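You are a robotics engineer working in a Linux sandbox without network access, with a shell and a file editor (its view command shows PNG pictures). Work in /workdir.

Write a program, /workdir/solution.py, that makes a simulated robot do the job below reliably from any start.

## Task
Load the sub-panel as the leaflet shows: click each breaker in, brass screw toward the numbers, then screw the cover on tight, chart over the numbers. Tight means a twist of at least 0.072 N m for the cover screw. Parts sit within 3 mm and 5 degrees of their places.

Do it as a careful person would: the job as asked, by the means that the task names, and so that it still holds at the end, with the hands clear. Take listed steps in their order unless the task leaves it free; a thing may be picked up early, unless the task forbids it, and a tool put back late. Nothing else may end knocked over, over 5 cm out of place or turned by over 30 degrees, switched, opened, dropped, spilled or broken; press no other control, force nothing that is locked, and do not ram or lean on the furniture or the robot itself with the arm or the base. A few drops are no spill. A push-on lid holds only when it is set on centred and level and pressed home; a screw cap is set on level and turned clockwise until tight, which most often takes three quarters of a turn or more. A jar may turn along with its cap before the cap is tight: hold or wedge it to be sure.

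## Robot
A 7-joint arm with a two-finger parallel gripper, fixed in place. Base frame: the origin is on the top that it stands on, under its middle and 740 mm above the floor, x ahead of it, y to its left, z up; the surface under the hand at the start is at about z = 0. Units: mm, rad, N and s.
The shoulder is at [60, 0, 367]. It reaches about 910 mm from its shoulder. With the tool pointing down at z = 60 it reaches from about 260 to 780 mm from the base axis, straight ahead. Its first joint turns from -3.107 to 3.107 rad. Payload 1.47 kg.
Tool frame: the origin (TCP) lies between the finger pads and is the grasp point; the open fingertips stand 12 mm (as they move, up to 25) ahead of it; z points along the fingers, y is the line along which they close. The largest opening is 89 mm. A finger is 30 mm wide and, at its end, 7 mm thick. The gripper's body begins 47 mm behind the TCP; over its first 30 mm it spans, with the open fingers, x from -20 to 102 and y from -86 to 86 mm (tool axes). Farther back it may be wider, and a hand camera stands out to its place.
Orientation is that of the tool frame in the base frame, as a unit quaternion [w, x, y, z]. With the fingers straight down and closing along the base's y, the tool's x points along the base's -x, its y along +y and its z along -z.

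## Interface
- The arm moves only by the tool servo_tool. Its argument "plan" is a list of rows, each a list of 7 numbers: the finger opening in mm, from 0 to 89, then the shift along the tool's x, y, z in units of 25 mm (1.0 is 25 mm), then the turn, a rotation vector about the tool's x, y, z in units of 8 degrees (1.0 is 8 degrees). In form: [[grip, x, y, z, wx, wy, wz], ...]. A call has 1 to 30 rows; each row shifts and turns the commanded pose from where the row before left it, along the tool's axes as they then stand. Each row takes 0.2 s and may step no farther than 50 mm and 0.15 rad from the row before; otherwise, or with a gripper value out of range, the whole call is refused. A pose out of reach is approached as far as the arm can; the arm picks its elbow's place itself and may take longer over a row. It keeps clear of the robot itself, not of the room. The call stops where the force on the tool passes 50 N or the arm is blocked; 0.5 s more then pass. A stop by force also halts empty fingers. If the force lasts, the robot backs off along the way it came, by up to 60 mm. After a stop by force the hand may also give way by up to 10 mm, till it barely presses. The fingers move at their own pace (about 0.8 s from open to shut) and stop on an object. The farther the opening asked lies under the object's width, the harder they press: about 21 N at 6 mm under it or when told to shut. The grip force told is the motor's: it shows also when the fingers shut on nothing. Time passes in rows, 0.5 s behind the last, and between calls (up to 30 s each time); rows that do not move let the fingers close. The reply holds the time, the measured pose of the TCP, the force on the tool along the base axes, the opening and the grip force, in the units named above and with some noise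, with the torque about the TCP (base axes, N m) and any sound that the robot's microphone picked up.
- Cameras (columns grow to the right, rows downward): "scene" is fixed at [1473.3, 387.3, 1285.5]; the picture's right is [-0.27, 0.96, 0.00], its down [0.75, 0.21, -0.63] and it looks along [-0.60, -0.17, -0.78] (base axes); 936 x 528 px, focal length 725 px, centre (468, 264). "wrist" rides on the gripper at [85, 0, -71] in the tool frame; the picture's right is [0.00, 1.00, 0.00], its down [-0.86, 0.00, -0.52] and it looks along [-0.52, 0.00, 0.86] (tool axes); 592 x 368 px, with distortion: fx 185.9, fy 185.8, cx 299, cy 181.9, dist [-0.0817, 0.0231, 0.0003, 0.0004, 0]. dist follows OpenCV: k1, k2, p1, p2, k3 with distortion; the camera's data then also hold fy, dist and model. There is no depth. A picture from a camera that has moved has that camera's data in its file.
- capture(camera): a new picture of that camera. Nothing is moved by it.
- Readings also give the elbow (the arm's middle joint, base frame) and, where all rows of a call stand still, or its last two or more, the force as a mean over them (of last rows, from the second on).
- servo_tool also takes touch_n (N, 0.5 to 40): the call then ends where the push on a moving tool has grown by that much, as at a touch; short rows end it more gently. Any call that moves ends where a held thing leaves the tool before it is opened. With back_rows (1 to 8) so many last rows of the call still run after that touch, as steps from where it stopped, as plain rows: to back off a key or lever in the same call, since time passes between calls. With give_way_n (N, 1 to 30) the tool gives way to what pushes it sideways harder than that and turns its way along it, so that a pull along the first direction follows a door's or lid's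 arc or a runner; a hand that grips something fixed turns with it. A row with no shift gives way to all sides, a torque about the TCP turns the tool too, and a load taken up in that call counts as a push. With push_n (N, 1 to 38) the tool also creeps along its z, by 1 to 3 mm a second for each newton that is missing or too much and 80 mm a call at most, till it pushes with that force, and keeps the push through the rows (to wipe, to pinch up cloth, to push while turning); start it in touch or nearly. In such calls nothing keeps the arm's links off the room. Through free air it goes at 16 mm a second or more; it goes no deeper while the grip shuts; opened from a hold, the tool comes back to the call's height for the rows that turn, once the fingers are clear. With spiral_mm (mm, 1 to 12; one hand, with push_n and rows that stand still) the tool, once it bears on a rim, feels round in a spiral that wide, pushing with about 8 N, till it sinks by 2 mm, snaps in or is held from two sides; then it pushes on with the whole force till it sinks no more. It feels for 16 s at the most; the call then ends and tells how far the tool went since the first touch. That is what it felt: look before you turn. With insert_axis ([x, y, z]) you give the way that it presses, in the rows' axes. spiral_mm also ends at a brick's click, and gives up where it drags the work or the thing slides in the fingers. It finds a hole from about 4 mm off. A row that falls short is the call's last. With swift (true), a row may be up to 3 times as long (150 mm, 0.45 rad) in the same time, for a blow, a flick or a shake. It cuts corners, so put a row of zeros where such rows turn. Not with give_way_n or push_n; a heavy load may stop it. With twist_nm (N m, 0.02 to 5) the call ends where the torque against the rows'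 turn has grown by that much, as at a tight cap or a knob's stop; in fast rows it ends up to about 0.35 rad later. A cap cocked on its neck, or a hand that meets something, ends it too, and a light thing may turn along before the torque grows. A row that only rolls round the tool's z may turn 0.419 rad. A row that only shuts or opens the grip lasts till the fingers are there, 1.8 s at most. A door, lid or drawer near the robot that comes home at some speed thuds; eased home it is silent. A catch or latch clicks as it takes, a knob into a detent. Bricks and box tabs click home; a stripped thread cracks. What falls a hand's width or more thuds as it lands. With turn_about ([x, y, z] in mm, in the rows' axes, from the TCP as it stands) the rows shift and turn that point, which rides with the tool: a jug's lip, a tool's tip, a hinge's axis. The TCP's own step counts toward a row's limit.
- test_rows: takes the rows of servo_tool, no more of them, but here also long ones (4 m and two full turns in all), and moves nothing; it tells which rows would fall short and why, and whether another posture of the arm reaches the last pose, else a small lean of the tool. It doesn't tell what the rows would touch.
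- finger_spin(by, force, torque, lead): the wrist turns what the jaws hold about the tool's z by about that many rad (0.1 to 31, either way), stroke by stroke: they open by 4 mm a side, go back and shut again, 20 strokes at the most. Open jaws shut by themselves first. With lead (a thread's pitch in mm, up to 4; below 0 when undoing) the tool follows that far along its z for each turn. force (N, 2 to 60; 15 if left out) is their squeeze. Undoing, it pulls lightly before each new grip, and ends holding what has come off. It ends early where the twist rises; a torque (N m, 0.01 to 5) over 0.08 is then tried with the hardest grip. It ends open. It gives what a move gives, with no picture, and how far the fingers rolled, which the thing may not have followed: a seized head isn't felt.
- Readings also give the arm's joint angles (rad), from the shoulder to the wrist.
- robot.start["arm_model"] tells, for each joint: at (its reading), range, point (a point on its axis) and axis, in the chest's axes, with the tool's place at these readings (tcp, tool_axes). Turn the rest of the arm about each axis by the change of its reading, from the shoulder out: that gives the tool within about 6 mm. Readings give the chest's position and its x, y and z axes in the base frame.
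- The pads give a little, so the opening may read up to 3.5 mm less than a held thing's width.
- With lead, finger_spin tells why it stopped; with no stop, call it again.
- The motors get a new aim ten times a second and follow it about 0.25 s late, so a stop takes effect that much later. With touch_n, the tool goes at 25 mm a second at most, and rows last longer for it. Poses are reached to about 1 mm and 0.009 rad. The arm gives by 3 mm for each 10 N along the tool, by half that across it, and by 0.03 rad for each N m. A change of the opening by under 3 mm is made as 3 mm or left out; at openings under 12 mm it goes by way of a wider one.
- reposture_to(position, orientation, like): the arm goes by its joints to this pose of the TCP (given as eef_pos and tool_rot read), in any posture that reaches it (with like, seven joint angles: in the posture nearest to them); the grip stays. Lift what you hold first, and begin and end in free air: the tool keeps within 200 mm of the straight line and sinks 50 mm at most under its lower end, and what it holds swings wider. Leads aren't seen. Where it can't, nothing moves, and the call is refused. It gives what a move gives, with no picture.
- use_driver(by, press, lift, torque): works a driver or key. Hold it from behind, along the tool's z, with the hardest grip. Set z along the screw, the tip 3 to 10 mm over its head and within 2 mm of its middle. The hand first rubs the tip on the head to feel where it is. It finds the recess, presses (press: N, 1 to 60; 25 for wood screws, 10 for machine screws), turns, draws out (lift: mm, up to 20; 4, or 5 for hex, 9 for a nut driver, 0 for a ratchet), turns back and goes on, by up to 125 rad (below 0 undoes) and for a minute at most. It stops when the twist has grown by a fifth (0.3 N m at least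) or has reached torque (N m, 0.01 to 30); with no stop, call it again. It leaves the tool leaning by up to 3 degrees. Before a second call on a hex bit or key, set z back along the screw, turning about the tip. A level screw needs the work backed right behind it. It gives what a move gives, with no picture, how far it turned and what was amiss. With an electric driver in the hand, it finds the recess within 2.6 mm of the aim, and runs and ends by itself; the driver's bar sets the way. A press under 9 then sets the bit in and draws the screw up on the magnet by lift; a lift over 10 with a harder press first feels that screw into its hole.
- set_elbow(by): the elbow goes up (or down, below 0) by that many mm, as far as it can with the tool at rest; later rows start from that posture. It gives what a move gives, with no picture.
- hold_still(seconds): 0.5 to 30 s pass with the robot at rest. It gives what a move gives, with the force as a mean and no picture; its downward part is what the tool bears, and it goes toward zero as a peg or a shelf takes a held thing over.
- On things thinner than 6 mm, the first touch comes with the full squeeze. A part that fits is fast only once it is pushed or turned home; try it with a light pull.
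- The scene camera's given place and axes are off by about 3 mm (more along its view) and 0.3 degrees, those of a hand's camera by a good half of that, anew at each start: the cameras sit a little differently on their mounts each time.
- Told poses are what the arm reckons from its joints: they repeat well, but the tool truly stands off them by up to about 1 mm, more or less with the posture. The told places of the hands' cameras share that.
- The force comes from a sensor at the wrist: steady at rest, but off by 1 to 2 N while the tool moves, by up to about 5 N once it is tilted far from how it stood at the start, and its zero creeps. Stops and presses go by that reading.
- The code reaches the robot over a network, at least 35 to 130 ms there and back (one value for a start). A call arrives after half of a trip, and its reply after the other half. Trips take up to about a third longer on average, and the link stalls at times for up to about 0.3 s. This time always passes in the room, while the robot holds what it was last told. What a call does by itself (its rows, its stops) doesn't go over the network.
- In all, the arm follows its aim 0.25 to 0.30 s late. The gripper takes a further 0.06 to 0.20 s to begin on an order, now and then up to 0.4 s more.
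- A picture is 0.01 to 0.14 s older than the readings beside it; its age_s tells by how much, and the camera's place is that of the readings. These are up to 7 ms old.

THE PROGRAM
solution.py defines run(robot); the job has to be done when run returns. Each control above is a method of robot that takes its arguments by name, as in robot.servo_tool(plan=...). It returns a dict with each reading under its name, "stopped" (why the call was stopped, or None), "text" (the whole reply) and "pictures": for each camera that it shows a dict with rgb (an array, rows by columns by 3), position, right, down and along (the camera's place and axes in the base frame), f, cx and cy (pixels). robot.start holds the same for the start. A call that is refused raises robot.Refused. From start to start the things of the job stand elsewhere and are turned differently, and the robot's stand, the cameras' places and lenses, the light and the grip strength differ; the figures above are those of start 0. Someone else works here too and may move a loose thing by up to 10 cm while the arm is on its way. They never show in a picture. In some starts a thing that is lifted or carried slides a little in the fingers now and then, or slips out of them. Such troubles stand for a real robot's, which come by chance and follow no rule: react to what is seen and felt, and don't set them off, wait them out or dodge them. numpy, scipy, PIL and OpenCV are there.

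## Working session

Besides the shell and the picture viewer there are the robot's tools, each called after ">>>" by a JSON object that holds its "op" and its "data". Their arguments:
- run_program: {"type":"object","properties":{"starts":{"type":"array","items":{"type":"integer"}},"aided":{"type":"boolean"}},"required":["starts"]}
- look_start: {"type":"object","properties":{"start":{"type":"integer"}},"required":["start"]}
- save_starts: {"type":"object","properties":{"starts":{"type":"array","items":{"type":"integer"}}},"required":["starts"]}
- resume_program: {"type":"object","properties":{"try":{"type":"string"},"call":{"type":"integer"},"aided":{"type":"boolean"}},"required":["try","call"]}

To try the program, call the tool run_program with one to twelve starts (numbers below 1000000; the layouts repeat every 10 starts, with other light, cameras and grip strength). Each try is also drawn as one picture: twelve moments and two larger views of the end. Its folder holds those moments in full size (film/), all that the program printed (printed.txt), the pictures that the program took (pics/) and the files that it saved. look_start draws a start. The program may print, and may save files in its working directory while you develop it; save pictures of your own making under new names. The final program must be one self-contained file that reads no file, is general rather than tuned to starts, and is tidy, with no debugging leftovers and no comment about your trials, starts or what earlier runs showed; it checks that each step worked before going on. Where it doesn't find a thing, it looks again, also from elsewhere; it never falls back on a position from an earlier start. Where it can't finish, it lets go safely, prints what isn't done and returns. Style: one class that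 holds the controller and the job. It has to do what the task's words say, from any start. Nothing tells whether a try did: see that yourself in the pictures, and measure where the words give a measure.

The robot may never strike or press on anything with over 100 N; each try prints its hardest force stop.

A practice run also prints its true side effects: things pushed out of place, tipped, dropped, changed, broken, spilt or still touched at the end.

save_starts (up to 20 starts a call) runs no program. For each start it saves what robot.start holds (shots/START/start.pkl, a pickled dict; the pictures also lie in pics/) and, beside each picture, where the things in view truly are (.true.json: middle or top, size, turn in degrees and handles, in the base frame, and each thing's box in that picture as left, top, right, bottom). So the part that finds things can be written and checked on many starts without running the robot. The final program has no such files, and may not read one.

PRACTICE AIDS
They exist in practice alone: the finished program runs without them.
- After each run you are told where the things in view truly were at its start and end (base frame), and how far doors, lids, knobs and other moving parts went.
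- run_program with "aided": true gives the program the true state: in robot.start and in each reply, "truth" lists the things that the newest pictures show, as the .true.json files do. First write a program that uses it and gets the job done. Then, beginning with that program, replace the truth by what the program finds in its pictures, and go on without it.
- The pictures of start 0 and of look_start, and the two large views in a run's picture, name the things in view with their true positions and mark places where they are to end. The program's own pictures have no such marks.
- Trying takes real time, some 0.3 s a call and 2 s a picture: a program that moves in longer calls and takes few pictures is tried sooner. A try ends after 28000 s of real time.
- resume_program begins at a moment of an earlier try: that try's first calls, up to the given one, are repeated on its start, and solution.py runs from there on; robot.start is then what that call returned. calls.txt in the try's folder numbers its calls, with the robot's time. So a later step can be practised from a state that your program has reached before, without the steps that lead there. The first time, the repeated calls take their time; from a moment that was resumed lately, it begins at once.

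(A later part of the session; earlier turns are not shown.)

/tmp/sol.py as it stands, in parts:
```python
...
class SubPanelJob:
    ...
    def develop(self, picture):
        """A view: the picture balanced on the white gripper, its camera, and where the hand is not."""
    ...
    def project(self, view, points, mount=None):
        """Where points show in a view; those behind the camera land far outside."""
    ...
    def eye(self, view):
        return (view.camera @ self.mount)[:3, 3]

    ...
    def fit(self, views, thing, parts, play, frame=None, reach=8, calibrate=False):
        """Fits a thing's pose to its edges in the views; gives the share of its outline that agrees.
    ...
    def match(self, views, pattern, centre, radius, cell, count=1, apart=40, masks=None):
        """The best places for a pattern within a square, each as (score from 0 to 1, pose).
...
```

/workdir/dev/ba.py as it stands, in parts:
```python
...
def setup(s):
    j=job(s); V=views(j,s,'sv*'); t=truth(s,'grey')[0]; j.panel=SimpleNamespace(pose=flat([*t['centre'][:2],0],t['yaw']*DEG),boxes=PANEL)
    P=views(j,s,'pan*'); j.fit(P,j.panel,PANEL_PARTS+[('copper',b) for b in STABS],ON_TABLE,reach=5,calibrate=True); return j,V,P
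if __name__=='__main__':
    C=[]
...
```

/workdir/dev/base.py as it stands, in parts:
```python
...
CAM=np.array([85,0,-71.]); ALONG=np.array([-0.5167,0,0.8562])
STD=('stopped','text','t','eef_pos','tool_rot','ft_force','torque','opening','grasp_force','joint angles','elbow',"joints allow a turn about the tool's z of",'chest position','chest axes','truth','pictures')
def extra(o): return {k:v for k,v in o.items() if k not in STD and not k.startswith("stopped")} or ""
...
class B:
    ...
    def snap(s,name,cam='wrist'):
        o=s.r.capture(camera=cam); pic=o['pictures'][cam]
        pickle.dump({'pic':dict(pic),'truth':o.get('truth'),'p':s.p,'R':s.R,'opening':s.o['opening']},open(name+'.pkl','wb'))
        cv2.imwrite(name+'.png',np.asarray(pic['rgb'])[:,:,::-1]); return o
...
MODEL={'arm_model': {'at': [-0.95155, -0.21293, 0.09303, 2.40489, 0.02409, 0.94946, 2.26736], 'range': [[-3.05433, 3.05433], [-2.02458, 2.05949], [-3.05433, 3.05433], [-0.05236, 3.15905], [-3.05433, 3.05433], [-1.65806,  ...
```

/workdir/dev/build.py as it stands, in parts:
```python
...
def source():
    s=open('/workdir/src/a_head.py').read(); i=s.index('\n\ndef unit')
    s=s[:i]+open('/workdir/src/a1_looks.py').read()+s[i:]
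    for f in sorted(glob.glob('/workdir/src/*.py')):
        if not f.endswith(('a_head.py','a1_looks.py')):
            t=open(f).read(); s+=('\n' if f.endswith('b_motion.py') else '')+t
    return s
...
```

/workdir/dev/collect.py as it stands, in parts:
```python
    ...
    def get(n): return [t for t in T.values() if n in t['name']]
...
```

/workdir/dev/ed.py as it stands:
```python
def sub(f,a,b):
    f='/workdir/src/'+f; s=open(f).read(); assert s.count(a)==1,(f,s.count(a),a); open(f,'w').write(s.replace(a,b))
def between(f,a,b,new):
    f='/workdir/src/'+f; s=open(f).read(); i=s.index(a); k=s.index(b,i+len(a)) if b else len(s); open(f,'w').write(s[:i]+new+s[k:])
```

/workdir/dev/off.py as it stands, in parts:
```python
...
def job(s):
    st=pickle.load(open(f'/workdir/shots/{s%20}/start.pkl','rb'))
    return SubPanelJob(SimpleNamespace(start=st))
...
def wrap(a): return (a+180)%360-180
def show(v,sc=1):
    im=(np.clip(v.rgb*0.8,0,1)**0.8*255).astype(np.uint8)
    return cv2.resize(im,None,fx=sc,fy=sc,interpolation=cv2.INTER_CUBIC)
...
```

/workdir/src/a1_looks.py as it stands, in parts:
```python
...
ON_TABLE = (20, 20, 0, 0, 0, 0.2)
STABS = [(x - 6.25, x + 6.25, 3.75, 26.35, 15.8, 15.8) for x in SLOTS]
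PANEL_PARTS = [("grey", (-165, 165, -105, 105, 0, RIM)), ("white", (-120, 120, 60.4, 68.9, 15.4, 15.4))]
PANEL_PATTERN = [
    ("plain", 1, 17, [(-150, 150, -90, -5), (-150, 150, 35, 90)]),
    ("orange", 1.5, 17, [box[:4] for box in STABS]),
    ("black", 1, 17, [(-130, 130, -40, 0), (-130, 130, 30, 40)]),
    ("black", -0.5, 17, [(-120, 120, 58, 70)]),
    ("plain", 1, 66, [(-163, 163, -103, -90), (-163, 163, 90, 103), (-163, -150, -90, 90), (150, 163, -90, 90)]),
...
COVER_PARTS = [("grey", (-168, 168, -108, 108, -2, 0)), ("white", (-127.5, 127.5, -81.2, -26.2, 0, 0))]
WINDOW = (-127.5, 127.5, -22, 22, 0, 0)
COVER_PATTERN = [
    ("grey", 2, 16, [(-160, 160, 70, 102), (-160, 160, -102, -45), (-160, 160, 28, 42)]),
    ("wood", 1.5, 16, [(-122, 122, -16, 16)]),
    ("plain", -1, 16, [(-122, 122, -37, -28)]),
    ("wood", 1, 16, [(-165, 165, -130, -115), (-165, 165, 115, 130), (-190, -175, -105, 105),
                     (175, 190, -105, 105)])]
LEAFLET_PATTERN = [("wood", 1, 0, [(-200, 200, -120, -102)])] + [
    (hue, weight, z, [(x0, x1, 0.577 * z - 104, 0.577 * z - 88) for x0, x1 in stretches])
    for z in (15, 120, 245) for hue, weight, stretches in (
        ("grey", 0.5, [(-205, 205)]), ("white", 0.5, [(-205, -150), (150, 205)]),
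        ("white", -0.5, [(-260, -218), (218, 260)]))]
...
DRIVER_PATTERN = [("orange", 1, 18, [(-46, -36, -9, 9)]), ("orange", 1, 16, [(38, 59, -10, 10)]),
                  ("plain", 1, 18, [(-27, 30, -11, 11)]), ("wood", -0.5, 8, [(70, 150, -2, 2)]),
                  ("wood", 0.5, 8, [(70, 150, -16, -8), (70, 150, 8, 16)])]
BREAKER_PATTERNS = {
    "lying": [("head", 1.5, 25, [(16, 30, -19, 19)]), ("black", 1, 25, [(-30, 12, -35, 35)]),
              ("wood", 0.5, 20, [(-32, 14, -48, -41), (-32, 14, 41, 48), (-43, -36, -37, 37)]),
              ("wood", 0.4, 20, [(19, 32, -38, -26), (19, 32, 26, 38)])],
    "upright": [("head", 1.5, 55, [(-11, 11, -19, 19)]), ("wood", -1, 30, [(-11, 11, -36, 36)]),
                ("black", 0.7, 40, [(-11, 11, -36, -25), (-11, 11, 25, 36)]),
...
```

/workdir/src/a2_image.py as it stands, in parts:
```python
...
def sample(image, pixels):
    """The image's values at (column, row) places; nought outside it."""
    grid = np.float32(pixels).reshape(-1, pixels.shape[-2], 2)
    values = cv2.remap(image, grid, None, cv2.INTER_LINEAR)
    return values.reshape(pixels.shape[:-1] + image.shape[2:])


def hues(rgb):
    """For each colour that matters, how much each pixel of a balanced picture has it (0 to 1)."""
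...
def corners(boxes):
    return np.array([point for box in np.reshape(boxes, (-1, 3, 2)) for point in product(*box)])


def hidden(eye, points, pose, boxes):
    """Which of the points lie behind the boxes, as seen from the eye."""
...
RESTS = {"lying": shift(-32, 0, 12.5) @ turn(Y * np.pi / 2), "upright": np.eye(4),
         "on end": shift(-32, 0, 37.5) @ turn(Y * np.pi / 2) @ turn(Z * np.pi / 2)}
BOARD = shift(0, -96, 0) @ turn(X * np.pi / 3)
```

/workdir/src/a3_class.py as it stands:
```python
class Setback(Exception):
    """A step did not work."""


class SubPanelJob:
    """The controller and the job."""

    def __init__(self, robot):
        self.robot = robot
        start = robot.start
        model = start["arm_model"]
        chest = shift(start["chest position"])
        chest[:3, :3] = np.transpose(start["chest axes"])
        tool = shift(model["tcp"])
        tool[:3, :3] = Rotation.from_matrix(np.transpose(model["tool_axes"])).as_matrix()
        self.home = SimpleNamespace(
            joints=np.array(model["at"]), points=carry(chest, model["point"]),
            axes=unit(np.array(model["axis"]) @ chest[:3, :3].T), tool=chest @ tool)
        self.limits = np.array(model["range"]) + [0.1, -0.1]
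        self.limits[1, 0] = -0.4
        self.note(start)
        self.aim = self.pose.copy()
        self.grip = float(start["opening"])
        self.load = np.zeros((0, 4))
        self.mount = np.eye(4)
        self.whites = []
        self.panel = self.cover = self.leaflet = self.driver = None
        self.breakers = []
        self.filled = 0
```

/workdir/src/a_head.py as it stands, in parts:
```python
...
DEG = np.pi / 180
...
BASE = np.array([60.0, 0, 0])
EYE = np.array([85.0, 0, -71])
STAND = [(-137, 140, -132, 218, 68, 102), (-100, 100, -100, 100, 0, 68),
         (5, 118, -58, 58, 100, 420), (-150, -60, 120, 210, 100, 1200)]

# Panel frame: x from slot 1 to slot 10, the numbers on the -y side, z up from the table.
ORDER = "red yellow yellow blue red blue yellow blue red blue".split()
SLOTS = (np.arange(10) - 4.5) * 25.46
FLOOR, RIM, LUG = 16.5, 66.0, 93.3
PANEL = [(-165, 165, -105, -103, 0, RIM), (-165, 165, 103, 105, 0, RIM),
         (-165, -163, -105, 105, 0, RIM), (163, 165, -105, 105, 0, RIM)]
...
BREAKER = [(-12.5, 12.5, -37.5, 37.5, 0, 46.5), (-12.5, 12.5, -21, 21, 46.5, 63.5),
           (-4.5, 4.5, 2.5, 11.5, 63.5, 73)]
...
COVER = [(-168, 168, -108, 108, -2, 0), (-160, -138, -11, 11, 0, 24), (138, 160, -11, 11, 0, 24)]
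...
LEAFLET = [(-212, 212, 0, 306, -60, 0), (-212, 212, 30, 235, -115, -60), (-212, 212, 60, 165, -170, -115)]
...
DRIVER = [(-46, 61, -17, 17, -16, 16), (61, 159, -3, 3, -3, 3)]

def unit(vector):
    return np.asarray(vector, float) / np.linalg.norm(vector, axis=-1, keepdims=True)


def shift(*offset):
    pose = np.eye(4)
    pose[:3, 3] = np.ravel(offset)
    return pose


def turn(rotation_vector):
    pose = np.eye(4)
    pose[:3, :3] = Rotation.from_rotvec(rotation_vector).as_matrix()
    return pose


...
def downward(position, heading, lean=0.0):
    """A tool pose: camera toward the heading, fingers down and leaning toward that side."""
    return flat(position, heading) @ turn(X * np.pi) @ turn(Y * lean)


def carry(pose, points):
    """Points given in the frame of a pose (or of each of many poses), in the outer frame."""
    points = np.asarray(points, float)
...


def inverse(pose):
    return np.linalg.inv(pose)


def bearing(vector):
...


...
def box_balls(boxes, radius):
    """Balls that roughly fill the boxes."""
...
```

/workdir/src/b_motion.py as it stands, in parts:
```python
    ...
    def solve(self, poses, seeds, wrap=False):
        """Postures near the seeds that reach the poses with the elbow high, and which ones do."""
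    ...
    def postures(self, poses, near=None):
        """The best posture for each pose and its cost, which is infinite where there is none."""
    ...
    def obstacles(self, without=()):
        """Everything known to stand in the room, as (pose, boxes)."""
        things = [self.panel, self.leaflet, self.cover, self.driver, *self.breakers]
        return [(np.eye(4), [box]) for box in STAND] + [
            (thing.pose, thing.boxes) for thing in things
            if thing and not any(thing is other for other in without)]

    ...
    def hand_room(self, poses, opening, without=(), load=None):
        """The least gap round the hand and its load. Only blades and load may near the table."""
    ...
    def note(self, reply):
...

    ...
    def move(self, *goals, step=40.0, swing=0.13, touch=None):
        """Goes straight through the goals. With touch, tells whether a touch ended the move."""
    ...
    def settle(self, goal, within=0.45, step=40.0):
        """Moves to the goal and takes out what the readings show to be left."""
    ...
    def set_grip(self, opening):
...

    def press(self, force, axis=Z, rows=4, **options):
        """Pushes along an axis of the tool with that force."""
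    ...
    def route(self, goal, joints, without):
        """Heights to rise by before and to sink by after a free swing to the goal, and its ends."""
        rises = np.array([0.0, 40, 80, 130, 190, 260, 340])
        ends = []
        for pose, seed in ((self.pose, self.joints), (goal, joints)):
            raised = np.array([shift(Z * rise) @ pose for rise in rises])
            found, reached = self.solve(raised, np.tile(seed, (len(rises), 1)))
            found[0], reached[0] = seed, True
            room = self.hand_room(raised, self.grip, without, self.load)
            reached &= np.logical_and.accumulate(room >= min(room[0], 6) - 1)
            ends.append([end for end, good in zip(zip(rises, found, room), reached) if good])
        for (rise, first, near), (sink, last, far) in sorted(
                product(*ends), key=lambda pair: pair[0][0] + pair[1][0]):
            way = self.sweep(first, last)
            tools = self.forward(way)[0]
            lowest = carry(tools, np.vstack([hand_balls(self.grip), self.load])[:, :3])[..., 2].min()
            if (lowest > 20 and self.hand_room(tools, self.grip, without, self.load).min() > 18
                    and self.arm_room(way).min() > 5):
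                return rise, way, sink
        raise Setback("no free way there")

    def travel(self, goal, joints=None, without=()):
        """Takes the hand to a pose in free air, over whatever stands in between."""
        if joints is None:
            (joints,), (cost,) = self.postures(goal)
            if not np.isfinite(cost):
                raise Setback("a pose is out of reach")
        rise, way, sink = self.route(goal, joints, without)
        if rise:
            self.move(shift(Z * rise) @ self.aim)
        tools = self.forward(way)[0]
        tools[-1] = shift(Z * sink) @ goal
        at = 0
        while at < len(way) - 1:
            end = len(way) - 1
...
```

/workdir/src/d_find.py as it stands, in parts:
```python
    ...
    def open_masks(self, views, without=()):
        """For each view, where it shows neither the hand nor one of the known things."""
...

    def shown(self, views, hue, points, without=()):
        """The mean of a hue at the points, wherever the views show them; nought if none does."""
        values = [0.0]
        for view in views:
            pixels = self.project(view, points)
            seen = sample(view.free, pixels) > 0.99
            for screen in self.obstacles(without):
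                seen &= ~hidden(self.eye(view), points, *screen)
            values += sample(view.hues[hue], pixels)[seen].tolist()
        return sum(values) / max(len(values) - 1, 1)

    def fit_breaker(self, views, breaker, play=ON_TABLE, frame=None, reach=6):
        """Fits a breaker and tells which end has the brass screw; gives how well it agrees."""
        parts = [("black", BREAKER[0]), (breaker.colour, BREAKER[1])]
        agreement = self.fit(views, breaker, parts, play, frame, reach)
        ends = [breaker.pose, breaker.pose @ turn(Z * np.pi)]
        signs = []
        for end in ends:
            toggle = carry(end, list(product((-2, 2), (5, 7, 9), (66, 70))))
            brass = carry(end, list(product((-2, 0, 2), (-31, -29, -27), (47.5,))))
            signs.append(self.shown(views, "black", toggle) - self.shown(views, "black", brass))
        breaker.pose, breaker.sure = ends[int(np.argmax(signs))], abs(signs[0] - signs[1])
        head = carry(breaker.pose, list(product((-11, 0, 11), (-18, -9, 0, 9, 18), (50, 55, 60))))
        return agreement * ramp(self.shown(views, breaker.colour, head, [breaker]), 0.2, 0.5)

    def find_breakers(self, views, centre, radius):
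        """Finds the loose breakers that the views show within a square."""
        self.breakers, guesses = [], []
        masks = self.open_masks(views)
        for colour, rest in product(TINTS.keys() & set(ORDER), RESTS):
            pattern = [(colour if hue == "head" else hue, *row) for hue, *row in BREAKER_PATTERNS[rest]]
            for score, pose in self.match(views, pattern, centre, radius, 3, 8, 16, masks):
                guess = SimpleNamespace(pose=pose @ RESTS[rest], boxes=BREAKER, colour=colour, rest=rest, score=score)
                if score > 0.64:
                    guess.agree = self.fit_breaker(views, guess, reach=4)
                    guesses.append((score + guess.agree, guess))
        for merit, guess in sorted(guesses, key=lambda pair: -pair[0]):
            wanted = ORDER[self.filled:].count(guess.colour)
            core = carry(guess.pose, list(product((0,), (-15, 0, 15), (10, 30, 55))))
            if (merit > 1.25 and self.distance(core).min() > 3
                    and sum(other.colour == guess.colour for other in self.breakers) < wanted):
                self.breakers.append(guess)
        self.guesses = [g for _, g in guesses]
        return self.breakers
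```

View /workdir/v/a.png

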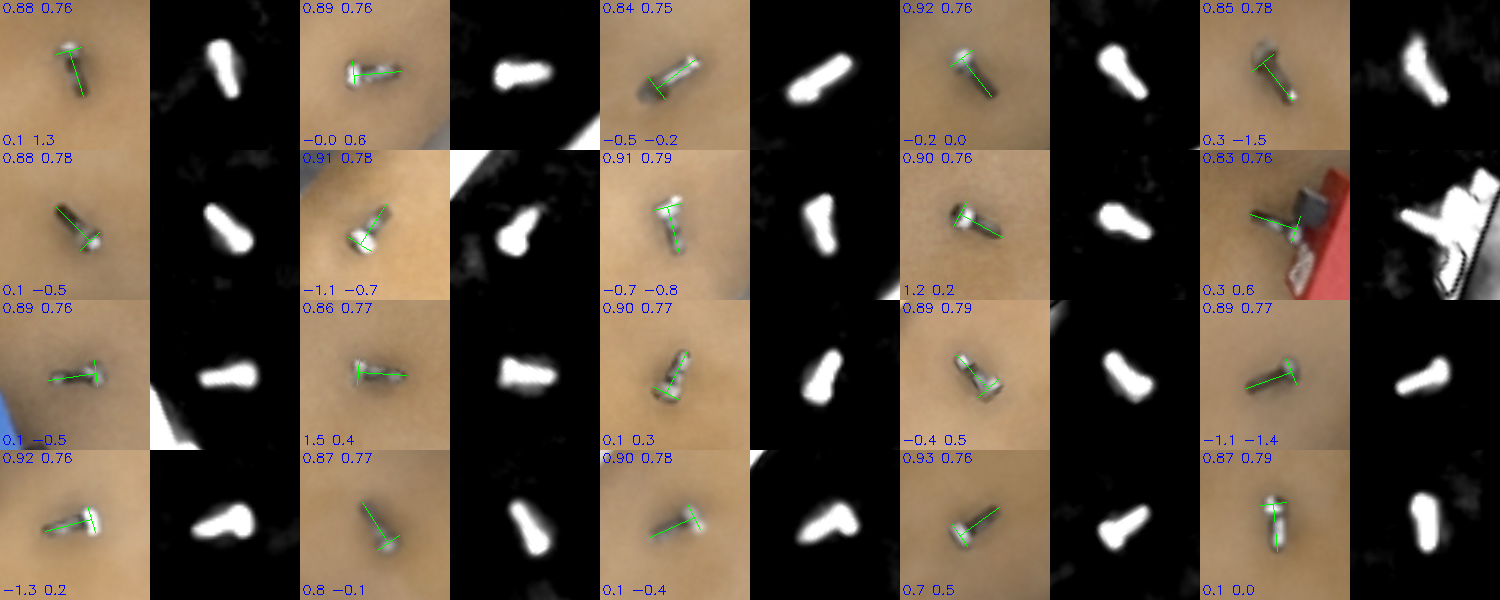

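```bash
cd /workdir/dev; python3 - <<'E'
from ed import *
s=open('/workdir/src/a2_image.py').read()
s+='''

def grip_pose(point, toward, closing):
    """A tool pose at a point, with the fingers toward one way and closing along another."""
    pose = shift(point)
    pose[:3, :3] = np.transpose([np.cross(closing, toward), closing, toward])
    return pose


def breaker_grips():
    """Ways to hold a breaker, in its frame; the first two are those that seat it.

    By the head's ends, the fingers keep off the table, the shoulders and a seated neighbour.
    """
    grips = []
    for angle, side, way in product(np.array([0, 20, 30, 40, 50, 60, 75, 90]) * DEG, (1, -1), (1, -1)):
        toward = -np.array([side * np.sin(angle), 0, np.cos(angle)])
        tips = np.array([side * (15 * np.cos(angle) - 11), 0, 48 + 15 * np.sin(angle)])
        grips.append(SimpleNamespace(pose=grip_pose(tips - 23.8 * toward, toward, way * Y),
                                     opening=58, width=42, cost=angle / 3))
    for angle, way in product(np.array([-90, -55, -35, 0, 35, 55, 90]) * DEG, (1, -1)):
        toward = -np.array([0, np.sin(angle), np.cos(angle)])
        grips.append(SimpleNamespace(pose=grip_pose([0, 15 * np.sin(angle), 42], toward, way * X),
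                                     opening=42, width=25, cost=0.5))
    return grips


GRIPS = breaker_grips()
'''
open('/workdir/src/a2_image.py','w').write(s)
between('a3_class.py','        self.load = np.zeros',None,'''        self.held = None
        self.load = np.zeros((0, 4))
        self.mount = np.eye(4)
        self.whites = []
        self.panel = self.cover = self.leaflet = self.driver = None
        self.breakers = []
        self.filled = 0
        self.tries = 0
        self.random = np.random.default_rng(0)
''')
between('d_find.py','    def find_breakers',None,'''    def find_breakers(self, views):
        """Finds the loose breakers; tells whether all that are still needed are there."""
        self.breakers, guesses, wanted = [], [], ORDER[self.filled:]
        masks = self.open_masks(views)
        for colour, rest in product(sorted(set(wanted)), RESTS):
            pattern = [(colour if hue == "head" else hue, *row) for hue, *row in BREAKER_PATTERNS[rest]]
            for score, pose in self.match(views, pattern, (400, 0), 480, 3, 8, 16, masks):
                guess = SimpleNamespace(pose=pose @ RESTS[rest], boxes=BREAKER, colour=colour, rest=rest)
                if score > 0.64:
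                    guesses.append((score + self.fit_breaker(views, guess, reach=4), guess))
        for merit, guess in sorted(guesses, key=lambda pair: -pair[0]):
            core = carry(guess.pose, list(product((0,), (-15, 0, 15), (10, 30, 55))))
            known = [other.colour for other in self.breakers].count(guess.colour)
            if merit > 1.3 and self.distance(core).min() > 3 and known < wanted.count(guess.colour):
                self.breakers.append(guess)
        return len(self.breakers) == len(wanted)

    def fit_panel(self, views, play=ON_TABLE, **options):
        parts = PANEL_PARTS + [("copper", stab) for stab in STABS[self.filled:]]
        return self.fit(views, self.panel, parts, play, **options)

    def find_panel(self, views):
        score, pose = self.match(views, PANEL_PATTERN, (500, 0), 550, 5)[0]
        if score > 0.78:
            self.panel = SimpleNamespace(pose=pose, boxes=self.panel.boxes if self.panel else PANEL)
        return score > 0.78 and self.fit_panel(views, reach=4) > 0.4

    def find_leaflet(self, views):
        score, pose = self.match(views, LEAFLET_PATTERN, (450, 0), 550, 8)[0]
        self.leaflet = SimpleNamespace(pose=pose @ BOARD, boxes=LEAFLET)
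        return self.fit(views, self.leaflet, [("white", (-210, 210, 0, 306, 0, 0))], ON_TABLE) > 0.35

    def fit_cover(self, views, play=(20, 20, 5, 0.1, 0.1, 0.2), **options):
        return self.fit(views, self.cover, COVER_PARTS + [("wood", WINDOW)], play, **options)

    def find_cover(self, views):
        score, pose = self.match(views, COVER_PATTERN, (600, 50), 600, 5)[0]
        self.cover = SimpleNamespace(pose=shift(Z * 16) @ pose, boxes=COVER)
        return score > 0.8 and self.fit_cover(views) > 0.5

    def find_driver(self, views):
        score, pose = self.match(views, DRIVER_PATTERN, (500, 0), 500, 4)[0]
        self.driver = SimpleNamespace(pose=pose @ shift(Z * 15) @ turn(Y * 4 * DEG), boxes=DRIVER)
        return score > 0.75

    def look(self, target, distance, heading=None, without=()):
        """Takes a picture of a place from about that distance, as straight from above as can be."""
        options = np.array(list(product(np.arange(12) * 30 * DEG, np.array([-20, 0, 20, 40, 60]) * DEG,
                                        (1, 1.25, 1.6))))
        poses = np.array([downward(target, side, lean) @ shift(-EYE - GAZE * distance * far)
                          for side, lean, far in options])
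        costs = 2 * np.abs(options[:, 1] - 15 * DEG) + 2 * options[:, 2] + self.jitter(len(poses))
        if heading is not None:
            costs += 3 * (1 - np.cos(options[:, 0] - heading))
        costs[self.hand_room(poses, self.grip, load=self.load) < 20] = np.inf
        costs[poses[:, 2, 3] < 50] = np.inf
        for screen in self.obstacles(without):
            costs += 3 * hidden(target + 5 * Z, carry(poses, EYE), *screen)
        self.travel_best(poses, costs)
        return self.snap()

    def overview(self, stations, height=340):
        """Pictures from stations round the robot, each (distance, bearing, lean)."""
        views = []
        for distance, side, lean in stations:
            poses = np.array([downward(BASE + carry(turn(Z * side * DEG), [distance, 0, height + rise]),
                                       side * DEG, lean * DEG) for rise in (0, 40, 80, 130)])
            blocked = self.hand_room(poses, self.grip, load=self.load) < 25
            try:
                self.travel_best(poses, np.where(blocked, np.inf, [0, 1, 2, 3]))
            except Unreachable:
                continue
            views.append(self.snap())
        return views

    def search(self, what, *finders):
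        """Looks over the table, and again from elsewhere, till all finders have found their things."""
        views = []
        for stations in (NEAR_STATIONS + FAR_STATIONS, MORE_STATIONS):
            views += self.overview(stations)
            if all([finder(views) for finder in finders]):
                return views
        raise Setback(f"did not find {what}")

    def survey(self):
        """Finds everything, and measures on the panel how the camera sits on the hand."""
        self.move(shift(Z * max(370 - self.pose[2, 3], 0)) @ self.aim)
        self.set_grip(89)
        views = self.search("the panel, its cover, the driver or the leaflet", self.find_panel,
                            self.find_leaflet, self.find_cover, self.find_driver)
        middle = carry(self.panel.pose, 30 * Z)
        outward = bearing(middle - BASE)
        close = [self.look(middle, distance, outward + side * DEG)
                 for side, distance in ((45, 260), (130, 190), (-130, 220), (-45, 170))]
        self.mount = np.eye(4)
        if self.fit_panel(close, reach=6, calibrate=True) < 0.5:
            raise Setback("the panel does not show as expected")
        self.find_leaflet(views)
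        self.find_cover(views)
        if not self.find_breakers(views):
            self.find_breakers(views + self.overview(MORE_STATIONS))
''')
sub('a3_class.py','''    """A step did not work."""
''','''    """A step did not work."""


class Unreachable(Setback):
    """The arm has no way to a pose, and has not moved."""
''')
sub('b_motion.py','raise Setback("no free way there")','raise Unreachable("no free way there")')
sub('b_motion.py','raise Setback("a pose is out of reach")','raise Unreachable("a pose is out of reach")')
sub('b_motion.py','if thing and not any(thing is other for other in without)]','if thing and not any(thing is other for other in (self.held, *without))]')
s=open('/workdir/src/b_motion.py').read()
s+='''
    def jitter(self, count):
        """Costs by chance, so that a step that failed is not tried the same way again."""
        return self.random.random(count) * min(self.tries, 3) * 0.7

    def travel_best(self, poses, costs):
        """Travels to the one of the poses that costs least, its posture counted in."""
        order = np.argsort(costs)[:min(np.isfinite(costs).sum(), 90)]
        if len(order):
            joints, strain = self.postures(poses[order])
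            for k in np.argsort(costs[order] + strain)[:min(np.isfinite(strain).sum(), 6)]:
                try:
                    self.travel(poses[order[k]], joints[k])
                    return order[k]
                except Unreachable:
                    pass
        raise Unreachable("no pose for this is within reach")
'''
open('/workdir/src/b_motion.py','w').write(s)
sub('a_head.py','EYE = np.array([85.0, 0, -71])\n','EYE, GAZE = np.array([85.0, 0, -71]), np.array([-0.34, 0, 0.94])\n')
s=open('/workdir/src/a1_looks.py').read()
s+='''
# Where the hand goes to see the table: distance from the robot, bearing and lean in degrees.
NEAR_STATIONS = [(400, -70, 8), (450, -38, 12), (450, -5, 12), (450, 30, 12)]
FAR_STATIONS = [(600, 28, 32), (600, -10, 32)]
MORE_STATIONS = [(560, -30, 20), (330, -90, 0), (330, -50, 0), (330, -15, 0), (330, 20, 0),
                 (520, 15, 15), (580, 45, 30)]
'''
open('/workdir/src/a1_looks.py','w').write(s)
E
cat > ../src/e_handle.py <<'E'

    # ---------------------------------------------------------------------------------- handling

    def grip_costs(self, poses, opening, without, load=None, least=2.0):
        """Postures and costs for coming to the tool poses along the fingers with that opening."""
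        room = np.min([self.hand_room(poses @ shift(-back * Z), opening, without, None if back else load)
                       for back in (0, 22, RUN_UP)], axis=0)
        joints, costs = np.zeros((len(poses), 7)), np.full(len(poses), np.inf)
        free = room > least
        if free.any():
            joints[free], strain = self.postures(poses[free])
            before, reached = self.solve(poses[free] @ shift(-RUN_UP * Z), joints[free])
            reached &= np.abs(before - joints[free]).max(axis=1) < 0.7
            reached &= self.solve(shift(50 * Z) @ poses[free], joints[free])[1]
            joints[free] = before
            costs[free] = np.where(reached, strain + 8 / (room[free] + 2), np.inf)
        return joints, costs

    def take(self, thing, grip, joints):
        """Comes to a thing along the fingers and shuts them on it."""
        pose = thing.pose @ grip.pose
        self.set_grip(grip.opening)
        self.travel(pose @ shift(-RUN_UP * Z), joints)
        if self.move(pose, step=12, touch=5):
            self.move(self.aim @ shift(-30 * Z))
            raise Setback("the fingers met something")
        self.settle(pose, within=0.8)
        self.set_grip(0)
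        if abs(self.opening - grip.width + 0.5) > 3:
            self.set_grip(grip.opening)
            self.move(self.aim @ shift(-RUN_UP * Z))
            raise Setback("the fingers shut on the wrong width")
        thing.grip, self.held = grip, thing
        self.keep(inverse(self.pose) @ thing.pose)

    def keep(self, pose):
        """Notes how the held thing sits in the tool frame."""
        self.held.in_hand = pose
        self.load = box_balls(self.held.boxes, 12.5)
        self.load[:, :3] = carry(pose, self.load[:, :3])

    def check_hold(self):
        if abs(self.opening - self.held.grip.width + 0.5) > 4:
            raise Setback("the thing has slipped out")

    def release(self, back=RUN_UP):
        """Opens the fingers and draws them back."""
        thing = self.held
        thing.pose = self.pose @ thing.in_hand
        self.set_grip(thing.grip.opening)
        self.held, self.load = None, np.zeros((0, 4))
        self.move(self.aim @ shift(-back * Z), step=15)

    def set_down(self, pose, above=25.0):
        """Lowers the held thing onto what lies under the pose, and lets go."""
        tool = pose @ inverse(self.held.in_hand)
        self.move(shift(above * Z) @ tool, step=15)
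        landed = self.move(shift(5 * Z) @ tool, step=10, touch=4)
        if landed:
            self.move(shift(above * Z) @ tool)
            raise Setback("something lies in the way")
        self.move(shift(-5 * Z) @ tool, step=1.5, touch=2.5)
        self.release()

    def bare_table(self, view, thing):
        """A test of which table points the view shows bare, or covered by that thing alone."""
        line = np.arange(-400, 401, 4.0)
        origin = carry(thing.pose, [0, 0, 0]) * [1, 1, 0]
        ground = origin + np.dstack([*np.meshgrid(line, line), np.zeros((len(line),) * 2)])
        pixels = self.project(view, ground)
        wood = sample(view.hues["wood"] * view.free, pixels) > 0.6
        own = hidden(self.eye(view), ground.reshape(-1, 3) - Z, thing.pose,
                     np.add(thing.boxes, [-9, 9] * 3)).reshape(wood.shape)
        bare = np.uint8(wood & (sample(view.hues["speck"], pixels) < 0.25))
        near = bare * (cv2.dilate(np.uint8(own), np.ones((15, 15))) > 0)
        if near.any():
            bare |= own & (cv2.fillConvexPoly(0 * bare, cv2.convexHull(cv2.findNonZero(near)), 1) > 0)
        return lambda points: sample(np.float32(bare), (points - origin)[..., :2] / 4 + 100) > 0.99
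E
cat > ../src/f_breakers.py <<'E'

    # ---------------------------------------------------------------------------------- breakers

    def pick_costs(self, breaker, grips):
        """Postures and costs for taking a breaker with each of the grips."""
        joints, costs = np.zeros((len(grips), 7)), np.zeros(len(grips))
        for opening in {grip.opening for grip in grips}:
            some = [k for k, grip in enumerate(grips) if grip.opening == opening]
            poses = np.array([breaker.pose @ grips[k].pose for k in some])
            joints[some], costs[some] = self.grip_costs(poses, opening, [breaker])
        return joints, costs + [grip.cost for grip in grips] + self.jitter(len(grips))

    def choose_breaker(self):
        """The breaker of the next slot's colour that is easiest to stand up and seat."""
        def effort(breaker):
            costs = self.pick_costs(breaker, GRIPS)[1]
            steep = np.array([-grip.pose[2, 2] < np.cos(62 * DEG) for grip in GRIPS])
            return min(costs[:2].min() - 3, (costs + 4 * steep).min())

        fitting = [breaker for breaker in self.breakers if breaker.colour == ORDER[self.filled]]
        if not fitting:
            raise Setback(f"no {ORDER[self.filled]} breaker is in sight")
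        return min(fitting, key=effort)

    def inspect(self, breaker):
        """Looks closely at a breaker and its neighbours; gives the view."""
        middle = carry(breaker.pose, 32 * Z)
        view = self.look(middle, 190, without=[breaker])
        for other in sorted(self.breakers, key=lambda other: other is not breaker):
            place = carry(other.pose, 32 * Z)
            fresh = SimpleNamespace(**vars(other))
            plain_sight = self.shown([view], None, carry(other.pose, corners(BREAKER[:2])), [other]) > 0.9
            if other is breaker or plain_sight and np.linalg.norm(place - middle) < 130:
                agreement = self.fit_breaker([view], other)
                self.log("inspect", other.colour, other.rest, agreement, other.sure,
                         carry(other.pose, 32 * Z) - place)
                if agreement < (0.55 if other is breaker else 0.3):
                    raise Setback("a breaker is not where it was")
                if other is not breaker:
                    other.pose = fresh.pose
        return view

    def places(self, breaker, rest, bare):
        """Poses in which a breaker would rest in that way on bare table, the nearest first."""
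        here = carry(breaker.pose, 32 * Z) * [1, 1, 0]
        spots = here + np.array(list(product(range(-300, 301, 20), range(-300, 301, 20), [0])))
        spots = spots[np.abs(np.linalg.norm(spots - BASE, axis=1) - 450) < 190]
        spots = spots[np.argsort(np.linalg.norm(spots - here, axis=1))]
        poses = np.array([shift(spot) for spot in spots[bare(spots)]]).reshape(-1, 1, 4, 4)
        poses = (poses @ [turn(Z * k * 30 * DEG) @ RESTS[rest] for k in range(12)]).reshape(-1, 4, 4)
        outline_points = list(product((-17, 0, 17), range(-42, 43, 7), range(-4, 78, 9)))
        return poses[bare(carry(poses, outline_points)).all(axis=1)] if len(poses) else poses

    def plan_setting(self, breaker, view):
        """How to take a breaker and where to set it down: upright, or else where it is freer."""
        joints, costs = self.pick_costs(breaker, GRIPS)
        bare = self.bare_table(view, breaker)
        for rest in dict.fromkeys(("upright", breaker.rest)):
            places, plans = self.places(breaker, rest, bare)[:1500], []
            follow = [grip for grip in (GRIPS[:2] if rest == "upright" else GRIPS)
                      if (RESTS[rest] @ grip.pose)[2, 2] < -0.6 and grip.pose[2, 2] < -0.6]
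            usable = [k for k in np.argsort(costs)
                      if np.isfinite(costs[k]) and (RESTS[rest] @ GRIPS[k].pose)[2, 2] < -0.49]
            for k in usable:
                if len(plans) >= 3 or not len(places):
                    break
                grip = GRIPS[k]
                load = box_balls(BREAKER, 12.5) + [0, 0, 0, 8]
                load[:, :3] = carry(inverse(grip.pose), load[:, :3])
                room = self.hand_room(places @ grip.pose, grip.opening, [breaker], load)
                ease = np.arange(len(places)) / 500 + 10 / np.maximum(room, 1e-3)
                some = np.argsort(ease + self.random.random(len(places)))[:50]
                total = ease[some] + self.grip_costs(places[some] @ grip.pose, grip.opening, [breaker], load, 5)[1]
                some, total = some[np.argsort(total)[:8]], np.sort(total)[:8]
                total += np.min([self.grip_costs(places[some] @ then.pose, then.opening, [breaker], None, 6)[1]
                                 for then in follow], axis=0)
                if np.isfinite(total.min()):
                    plans.append((costs[k] + total.min(), k, places[some[total.argmin()]]))
            if plans:
                _, k, place = min(plans, key=lambda plan: plan[0])
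                return GRIPS[k], joints[k], rest, place
        raise Setback("no way to take the breaker")

    def refit_held(self, view):
        """Sees how the breaker sits in the fingers now."""
        breaker = self.held
        self.check_hold()
        breaker.pose = before = view.tool @ breaker.in_hand
        parts = [("black", BREAKER[0]), (breaker.colour, BREAKER[1])]
        agreement = self.fit([view], breaker, parts, (1.5, 0.3, 1.5, 0.01, 0.05, 0.01),
                             view.tool @ shift(15 * Z), reach=8)
        change = inverse(before) @ breaker.pose
        self.log("held", agreement, change[:3, 3], Rotation.from_matrix(change[:3, :3]).as_rotvec() / DEG)
        if agreement > 0.45:
            self.keep(inverse(view.tool) @ breaker.pose)
        return agreement

    def set_anew(self, breaker, view):
        """Takes a breaker and sets it down so that it is a step nearer to being seated."""
        grip, joints, rest, place = self.plan_setting(breaker, view)
        self.log("set", rest, np.arccos(-grip.pose[2, 2]) / DEG, grip.width, place[:2, 3])
        self.take(breaker, grip, joints)
        self.move(shift(40 * Z) @ self.aim, step=15)
        self.travel(shift(35 * Z) @ place @ inverse(breaker.in_hand))
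        self.refit_held(self.snap())
        self.set_down(place)
        breaker.pose, breaker.rest = place, rest

    def seat(self, breaker):
        """Clicks the held breaker into the next slot."""
        def over(height, aside=0.0):
            return self.panel.pose @ shift(SLOTS[self.filled] + aside, 0, FLOOR + height) @ inverse(breaker.in_hand)

        self.move(shift(50 * Z) @ self.aim, step=15)
        self.refit_held(self.snap())
        self.travel(over(100, 3))
        view = self.snap()
        self.refit_held(view)
        before = self.panel.pose
        agreement = self.fit_panel([view], (3, 3, 0, 0, 0, 0.02), reach=5)
        self.log("panel", agreement, (inverse(before) @ self.panel.pose)[:2, 3])
        if agreement < 0.35:
            raise Setback("the panel is not where it was")
        self.settle(over(80, 3))
        if self.move(over(20, 3), step=10, touch=5):
            raise Setback("the breaker met something over its slot")
        self.settle(over(18))
        self.move(over(-3), step=1.5, touch=4)
        self.log("touch", (inverse(over(0)) @ self.pose)[:3, 3], self.reply["ft_force"])
        if self.pose[2, 3] - over(0)[2, 3] > 5:
            self.press(10, spiral_mm=4)
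            self.log("spiral", (inverse(over(0)) @ self.pose)[:3, 3], self.reply["text"][-300:])
        for force in (28, 36):
            heard = self.press(force, rows=8).get("heard")
            self.log("push", (inverse(over(0)) @ self.pose)[:3, 3], self.reply["ft_force"], heard)
            self.aim = self.pose.copy()
            self.move(self.aim)
            fast = self.move(shift(5 * Z) @ self.aim, step=1, touch=5)
            self.log("pull", fast, (inverse(over(0)) @ self.pose)[:3, 3], self.reply["ft_force"])
            if fast:
                break
        else:
            raise Setback("the breaker did not click in")
        self.press(5)
        self.release(70)
        self.breakers = [other for other in self.breakers if other is not breaker]
        self.panel.boxes = self.panel.boxes + [
            tuple(np.add(box, np.repeat([SLOTS[self.filled], 0, FLOOR], 2))) for box in BREAKER]
        self.filled += 1

    def load_slot(self):
        """Stands a breaker of the right colour up, takes it from above and seats it."""
        if self.tries:
            self.find_breakers(self.overview(NEAR_STATIONS + MORE_STATIONS[:1] * self.tries))
        breaker = self.choose_breaker()
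        for _ in range(4):
            view = self.inspect(breaker)
            joints, costs = self.pick_costs(breaker, GRIPS[:2])
            slot = self.panel.pose @ shift(SLOTS[self.filled], 0, FLOOR)
            costs += self.postures([slot @ grip.pose for grip in GRIPS[:2]])[1]
            if np.isfinite(costs.min()):
                if breaker.sure < 0.4:
                    raise Setback("the brass screw does not show")
                self.take(breaker, GRIPS[costs.argmin()], joints[costs.argmin()])
                return self.seat(breaker)
            self.set_anew(breaker, view)
        raise Setback("the breaker would not stand where it can be taken")
E
cat > ../src/z_run.py <<'E'

    # ----------------------------------------------------------------------------------- the job

    def log(self, *items):
        print(f"{self.reply['t']:.0f}", *(np.round(item, 2) if isinstance(item, (float, list, np.ndarray))
                                          else item for item in items))

    def recover(self):
        """After a setback: sets down what the hand still holds, and rises."""
        self.aim = self.pose.copy()
        self.rest()
        if self.held and abs(self.opening - self.held.grip.width + 0.5) > 4:
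            self.held, self.load = None, np.zeros((0, 4))
        if self.held:
            raise RuntimeError("held")

    def attempt(self, step, tries=5):
        """Carries a step out, and tries again where it fails."""
        for self.tries in range(tries):
            try:
                return step()
            except Setback as setback:
                trouble = setback
                self.log("SETBACK", setback)
                self.recover()
        raise trouble

    def work(self):
        if not self.panel:
            self.attempt(self.survey, 2)
        while self.filled < len(ORDER):
            self.checkpoint()
            self.attempt(self.load_slot)
        self.checkpoint()

    def checkpoint(self):
        pass


def run(robot):
    SubPanelJob(robot).work()
E
python3 - <<'E'
from ed import *
sub('a_head.py','# Panel frame','RUN_UP = 45.0\n\n# Panel frame')
between('d_find.py','    def shown','    def fit_breaker','''    def shown(self, views, hue, points, without=()):
        """The mean of a hue where the views show the points; with no hue, the share that they show."""
        values = []
        for view in views:
            pixels = self.project(view, points)
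            seen = sample(view.free, pixels) > 0.99
            for screen in self.obstacles(without):
                seen &= ~hidden(self.eye(view), points, *screen)
            values += (sample(view.hues[hue], pixels)[seen] if hue else seen).tolist()
        return sum(values) / max(len(values), 1)

''')
sub('d_find.py','signs.append(self.shown(views, "black", toggle) - self.shown(views, "black", brass))','signs.append(self.shown(views, "black", toggle, [breaker]) - self.shown(views, "black", brass, [breaker]))')
sub('d_find.py','(66, 70)','(72.5,)')
E
grep -n "MODEL" base.py | head -3; sed -n 1,12p ../runs/018_start20/calls.txt | cut -c1-150
```

```text
94:MODEL={'arm_model': {'at': [-0.95155, -0.21293, 0.09303, 2.40489, 0.02409, 0.94946, 2.26736], 'range': [[-3.05433, 3.05433], [-2.02458, 2.05949], [-3.05433, 3.05433], [-0.05236, 3.15905], [-3.05433, 3.05433], [-1.65806, 3.10669], [-3.05433, 3.05433]], 'point': [[60.0, 0.0, 0.0], [60.0, 0.0, 0.0], [24.1, 50.4, 286.4], [57.7, 11.6, 297.5], [266.6, -235.4, 160.9], [266.6, -235.4, 160.9], [315.3, -293.7, 63.9]], 'axis': [[0.0, 0.0, 1.0], [0.8143, 0.5805, 0.0], [-0.1227, 0.1721, 0.9774], [0.758, 0.6519, -0.0196], [0.5213, -0.6236, -0.5826], [0.7672, 0.6414, 0.0], [-0.0003, 0.0003, -1.0]], 'slides': [False, False, False, False, False, False, False], 'tcp': [315.3, -293.6, -85.9], 'tool_axes': [[-1.0, 0.0003, 0.0003], [0.0003, 1.0, 0.0003], [-0.0003, 0.0003, -1.0]]}, 'chest position': [-0.1, -0.0, 367.0], 'chest axes': [[1.0, 0.0002, 0.0], [-0.0002, 1.0, 0.0], [0.0, 0.0, 1.0]]}
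1 1.0 s servo_tool
2 3.3 s reposture_to
3 5.5 s reposture_to
4 5.5 s capture
5 5.6 s capture
6 7.1 s reposture_to
7 7.2 s capture
8 9.5 s reposture_to
9 9.5 s capture
10 11.0 s reposture_to
11 11.1 s capture
12 12.4 s reposture_to
```

```bash
cd /workdir/dev; grep -n "^MODEL" base.py | cut -d: -f2- > model.py; cat > wrap.py <<'E'


# ---- development wrapper ----
import pickle, base64, time, traceback
class Counter:
    def __init__(s, robot, start, n):
        s._r, s.start, s.n, s.Refused, s.caps, s.truth = robot, start, n, robot.Refused, 0, None
    def __getattr__(s, name):
        f = getattr(s._r, name)
        def call(**k):
            s.n += 1
            r = f(**k)
            if name == 'capture':
                s.caps += 1; s.truth = r.get('truth'); s.pic = r['pictures']
            return r
        return call
class Dev(SubPanelJob):
    def state(s): return {k: v for k, v in vars(s).items() if k not in ('robot', 'reply')}
    def checkpoint(s):
        pickle.dump((s.robot.n, s.state()), open(f'ck_{s.robot.n}.pkl', 'wb')); s.log('CHECKPOINT', s.robot.n, 'filled', s.filled)
    def snap(s):
        v = super().snap(); pic = dict(s.robot.pic['wrist']); pic['rgb'] = cv2.imencode('.png', np.asarray(pic['rgb']))[1]
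        pickle.dump({'pic': pic, 'state': s.state(), 'truth': s.robot.truth}, open(f'v{s.robot.n:04d}.pkl', 'wb')); return v
    def log(s, *items):
        print(f"{s.robot.n} t{s.reply['t']:.0f}", *(np.round(i, 2) if isinstance(i, (float, list, np.ndarray)) else i for i in items), file=LOG, flush=True)
def run(robot):
    global LOG
    LOG = open('log.txt', 'w'); np.set_printoptions(suppress=True, linewidth=200)
    n, state = pickle.loads(base64.b64decode(STATE)) if STATE else (0, None)
    start = robot.start
    if state:
        start = {**MODEL, **start}
        if 'eef_pos' not in start: start.update(robot.hold_still(seconds=0.5)); n += 1
    j = Dev(Counter(robot, start, n))
    if state: vars(j).update(state); j.note(start)
    t0 = time.time()
    try:
        globals().get('experiment', Dev.work)(j)
    except Exception:
        print(traceback.format_exc()[-700:]); j.log(traceback.format_exc())
    j.log('END', time.time() - t0, time.process_time())
    print('filled', j.filled, 'calls', j.robot.n)
E
cat > build.py <<'E'
import glob,sys,base64
def source():
    s=open('/workdir/src/a_head.py').read(); i=s.index('\n\ndef unit')
    s=s[:i]+open('/workdir/src/a1_looks.py').read()+s[i:]
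    for f in sorted(glob.glob('/workdir/src/*.py')):
        if not f.endswith(('a_head.py','a1_looks.py')):
            t=open(f).read(); s+=('\n' if f.endswith('b_motion.py') else '')+t
    return s
if __name__=='__main__':
    ck=[a for a in sys.argv[1:] if a.endswith('.pkl')]; extra=[a for a in sys.argv[1:] if a.endswith('.py')]
    st=base64.b64encode(open(ck[0],'rb').read()).decode() if ck else ''
    open('/workdir/solution.py','w').write(source()+open('/workdir/dev/wrap.py').read()+open('/workdir/dev/model.py').read()+f'STATE={st!r}\n'+''.join(open(f).read() for f in extra))
E
cat >> off.py <<'E'
def load(f):
    d=pickle.load(open(f,'rb')); j=job(0); vars(j).update(d['state']); d['pic']['rgb']=cv2.imdecode(d['pic']['rgb'],1); j.reply={'t':0}; j.truth=d['truth']
    return j,j.develop(d['pic'])
def state(f):
    j=job(0); vars(j).update(pickle.load(open(f,'rb'))[1]); j.reply={'t':0}; return j
E
cat > t8.py <<'E'
from off import *
from ba import setup,big
for s in range(20,30):
    j,V,P=setup(s); j.reply={'t':0}; j.find_leaflet(V); j.find_cover(V); j.find_driver(V); j.find_breakers(V); B=views(j,s,'brk*')+V; out=[]; t0=time.time()
    while j.filled<10:
        b=j.choose_breaker(); v=min(B,key=lambda v:np.linalg.norm(j.eye(v)-b.pose[:3,3]*[1,1,0]-[0,0,250])); o=b.colour[0]+b.rest[0]
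        for k in range(4):
            if np.isfinite(j.pick_costs(b,GRIPS[:2])[1].min()): break
            try:
                old=b.pose; g,q,rest,pl=j.plan_setting(b,v); o+='>%s%d/%d(%d)'%(rest[0],np.arccos(-g.pose[2,2])/DEG+.5,g.width,np.linalg.norm(pl[:2,3]-old[:2,3])); b.pose,b.rest=pl,rest
            except Setback as e: o+=' FAIL %s'%b.pose[:2,3].round(); break
        out.append(o); j.breakers=[x for x in j.breakers if x is not b]; j.filled+=1
    print(s,' '.join(out),'%.0fs'%(time.time()-t0))
E
python3 t8.py
```

```text
20 rl>u50/42(41) yu>u40/42(170) yl>u60/42(196) bu rl>u40/42(292) bl>u60/42(106) yl>u50/42(86) bl FAIL [427. 220.] rl>u60/42(111) bl>l90/42(353)>u50/42(31) 7s
21 rl>u60/42(95) yl>u60/42(351) yl>u50/42(91) bl>u60/42(168) rl>u60/42(107) bl>u60/42(201) yl>u50/42(200) bl>u50/42(177) rl>u60/42(172) bl>u60/42(103) 7s
22 ru yl>u60/42(335) yl>u50/42(255) bu rl>u60/42(93) bl>u50/42(119) yl>u60/42(102) bl>u60/42(115) rl FAIL [232. -43.] bl>u60/42(203) 5s
23 rl>u50/42(70) yl>u40/42(45) yl>u60/42(215) bu rl>u50/42(114) bl>u50/42(244) yl>u50/42(91) bl>u60/42(97) rl>u60/42(91) bl>u60/42(87) 6s
24 rl>u60/42(119) yl>u60/42(229) yl>u60/42(128) bu rl>u60/42(74) bl>u60/42(95) yl FAIL [436. 279.] bl FAIL [ 280. -114.] rl>l90/42(185)>u40/42(32) bl FAIL [378. -55.] 4s
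25 rl>u60/42(78) yl>u40/42(85) yl>u50/42(216) bl>u50/42(103) rl>u40/42(327) bl>u60/42(108) yl FAIL [ 544. -251.] bl>u50/42(104) rl>u40/42(76) bl>u60/42(214) 5s
26 rl>u60/42(83) yu yl>u50/42(146) bl>u50/42(94) rl>u40/42(92) bl>u50/42(69) yl FAIL [514. 161.] bl>u50/42(104) rl>u60/42(216) bl FAIL [213. -85.] 5s
27 rl>u60/42(90) yu yu bu rl>u40/42(313) bl>u60/42(116) yl>u60/42(142) bl>u40/42(51) rl>u50/42(69) bl>u50/42(190) 4s
28 rl>u40/42(244) yl>u50/42(51) yl>u50/42(57) bu rl>u60/42(69) bl>u50/42(85) yl FAIL [ 589. -292.] bl>u60/42(203) rl>u60/42(103) bl>u50/42(98) 5s
29 rl>u60/42(283) yl>u40/42(44) yl FAIL [ 110. -220.] bl>u60/42(193) rl>u50/42(185) bl>u60/42(106) yl FAIL [191.   7.] bl FAIL [429. 279.] rl>u60/42(294) bl FAIL [370. -83.] 3s
```

```bash
cd /workdir/dev; sed -i "s/o+=' FAIL %s'%b.pose\[:2,3\].round(); break/o+=' FAIL %s picks %s places %d'%(b.pose[:2,3].round(),[(int(np.arccos(-GRIPS[k].pose[2,2])\/DEG+.5),GRIPS[k].width) for k in np.flatnonzero(np.isfinite(j.pick_costs(b,GRIPS)[1]))][:4],len(j.places(b,'upright',j.bare_table(v,b)))); break/; s/out.append(o);/out+=[o]*('FAIL' in o);/" t8.py; python3 t8.py
```

```text
20 bl FAIL [427. 220.] picks [(75, 42), (75, 42), (90, 42), (90, 42)] places 396 7s
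21  6s
22 rl FAIL [232. -43.] picks [] places 288 4s
23  6s
24 yl FAIL [436. 279.] picks [(90, 42), (90, 42)] places 432 bl FAIL [ 280. -114.] picks [(90, 42), (90, 42)] places 240 bl FAIL [378. -55.] picks [] places 142 5s
25 yl FAIL [ 544. -251.] picks [] places 56 5s
26 yl FAIL [514. 161.] picks [(75, 42), (90, 42), (90, 42)] places 306 bl FAIL [213. -85.] picks [(90, 42)] places 202 5s
27  5s
28 yl FAIL [ 589. -292.] picks [] places 94 6s
29 yl FAIL [ 110. -220.] picks [] places 44 yl FAIL [191.   7.] picks [] places 10 bl FAIL [429. 279.] picks [(75, 42), (75, 42), (90, 42), (90, 42)] places 284 bl FAIL [370. -83.] picks [] places 32 4s
```

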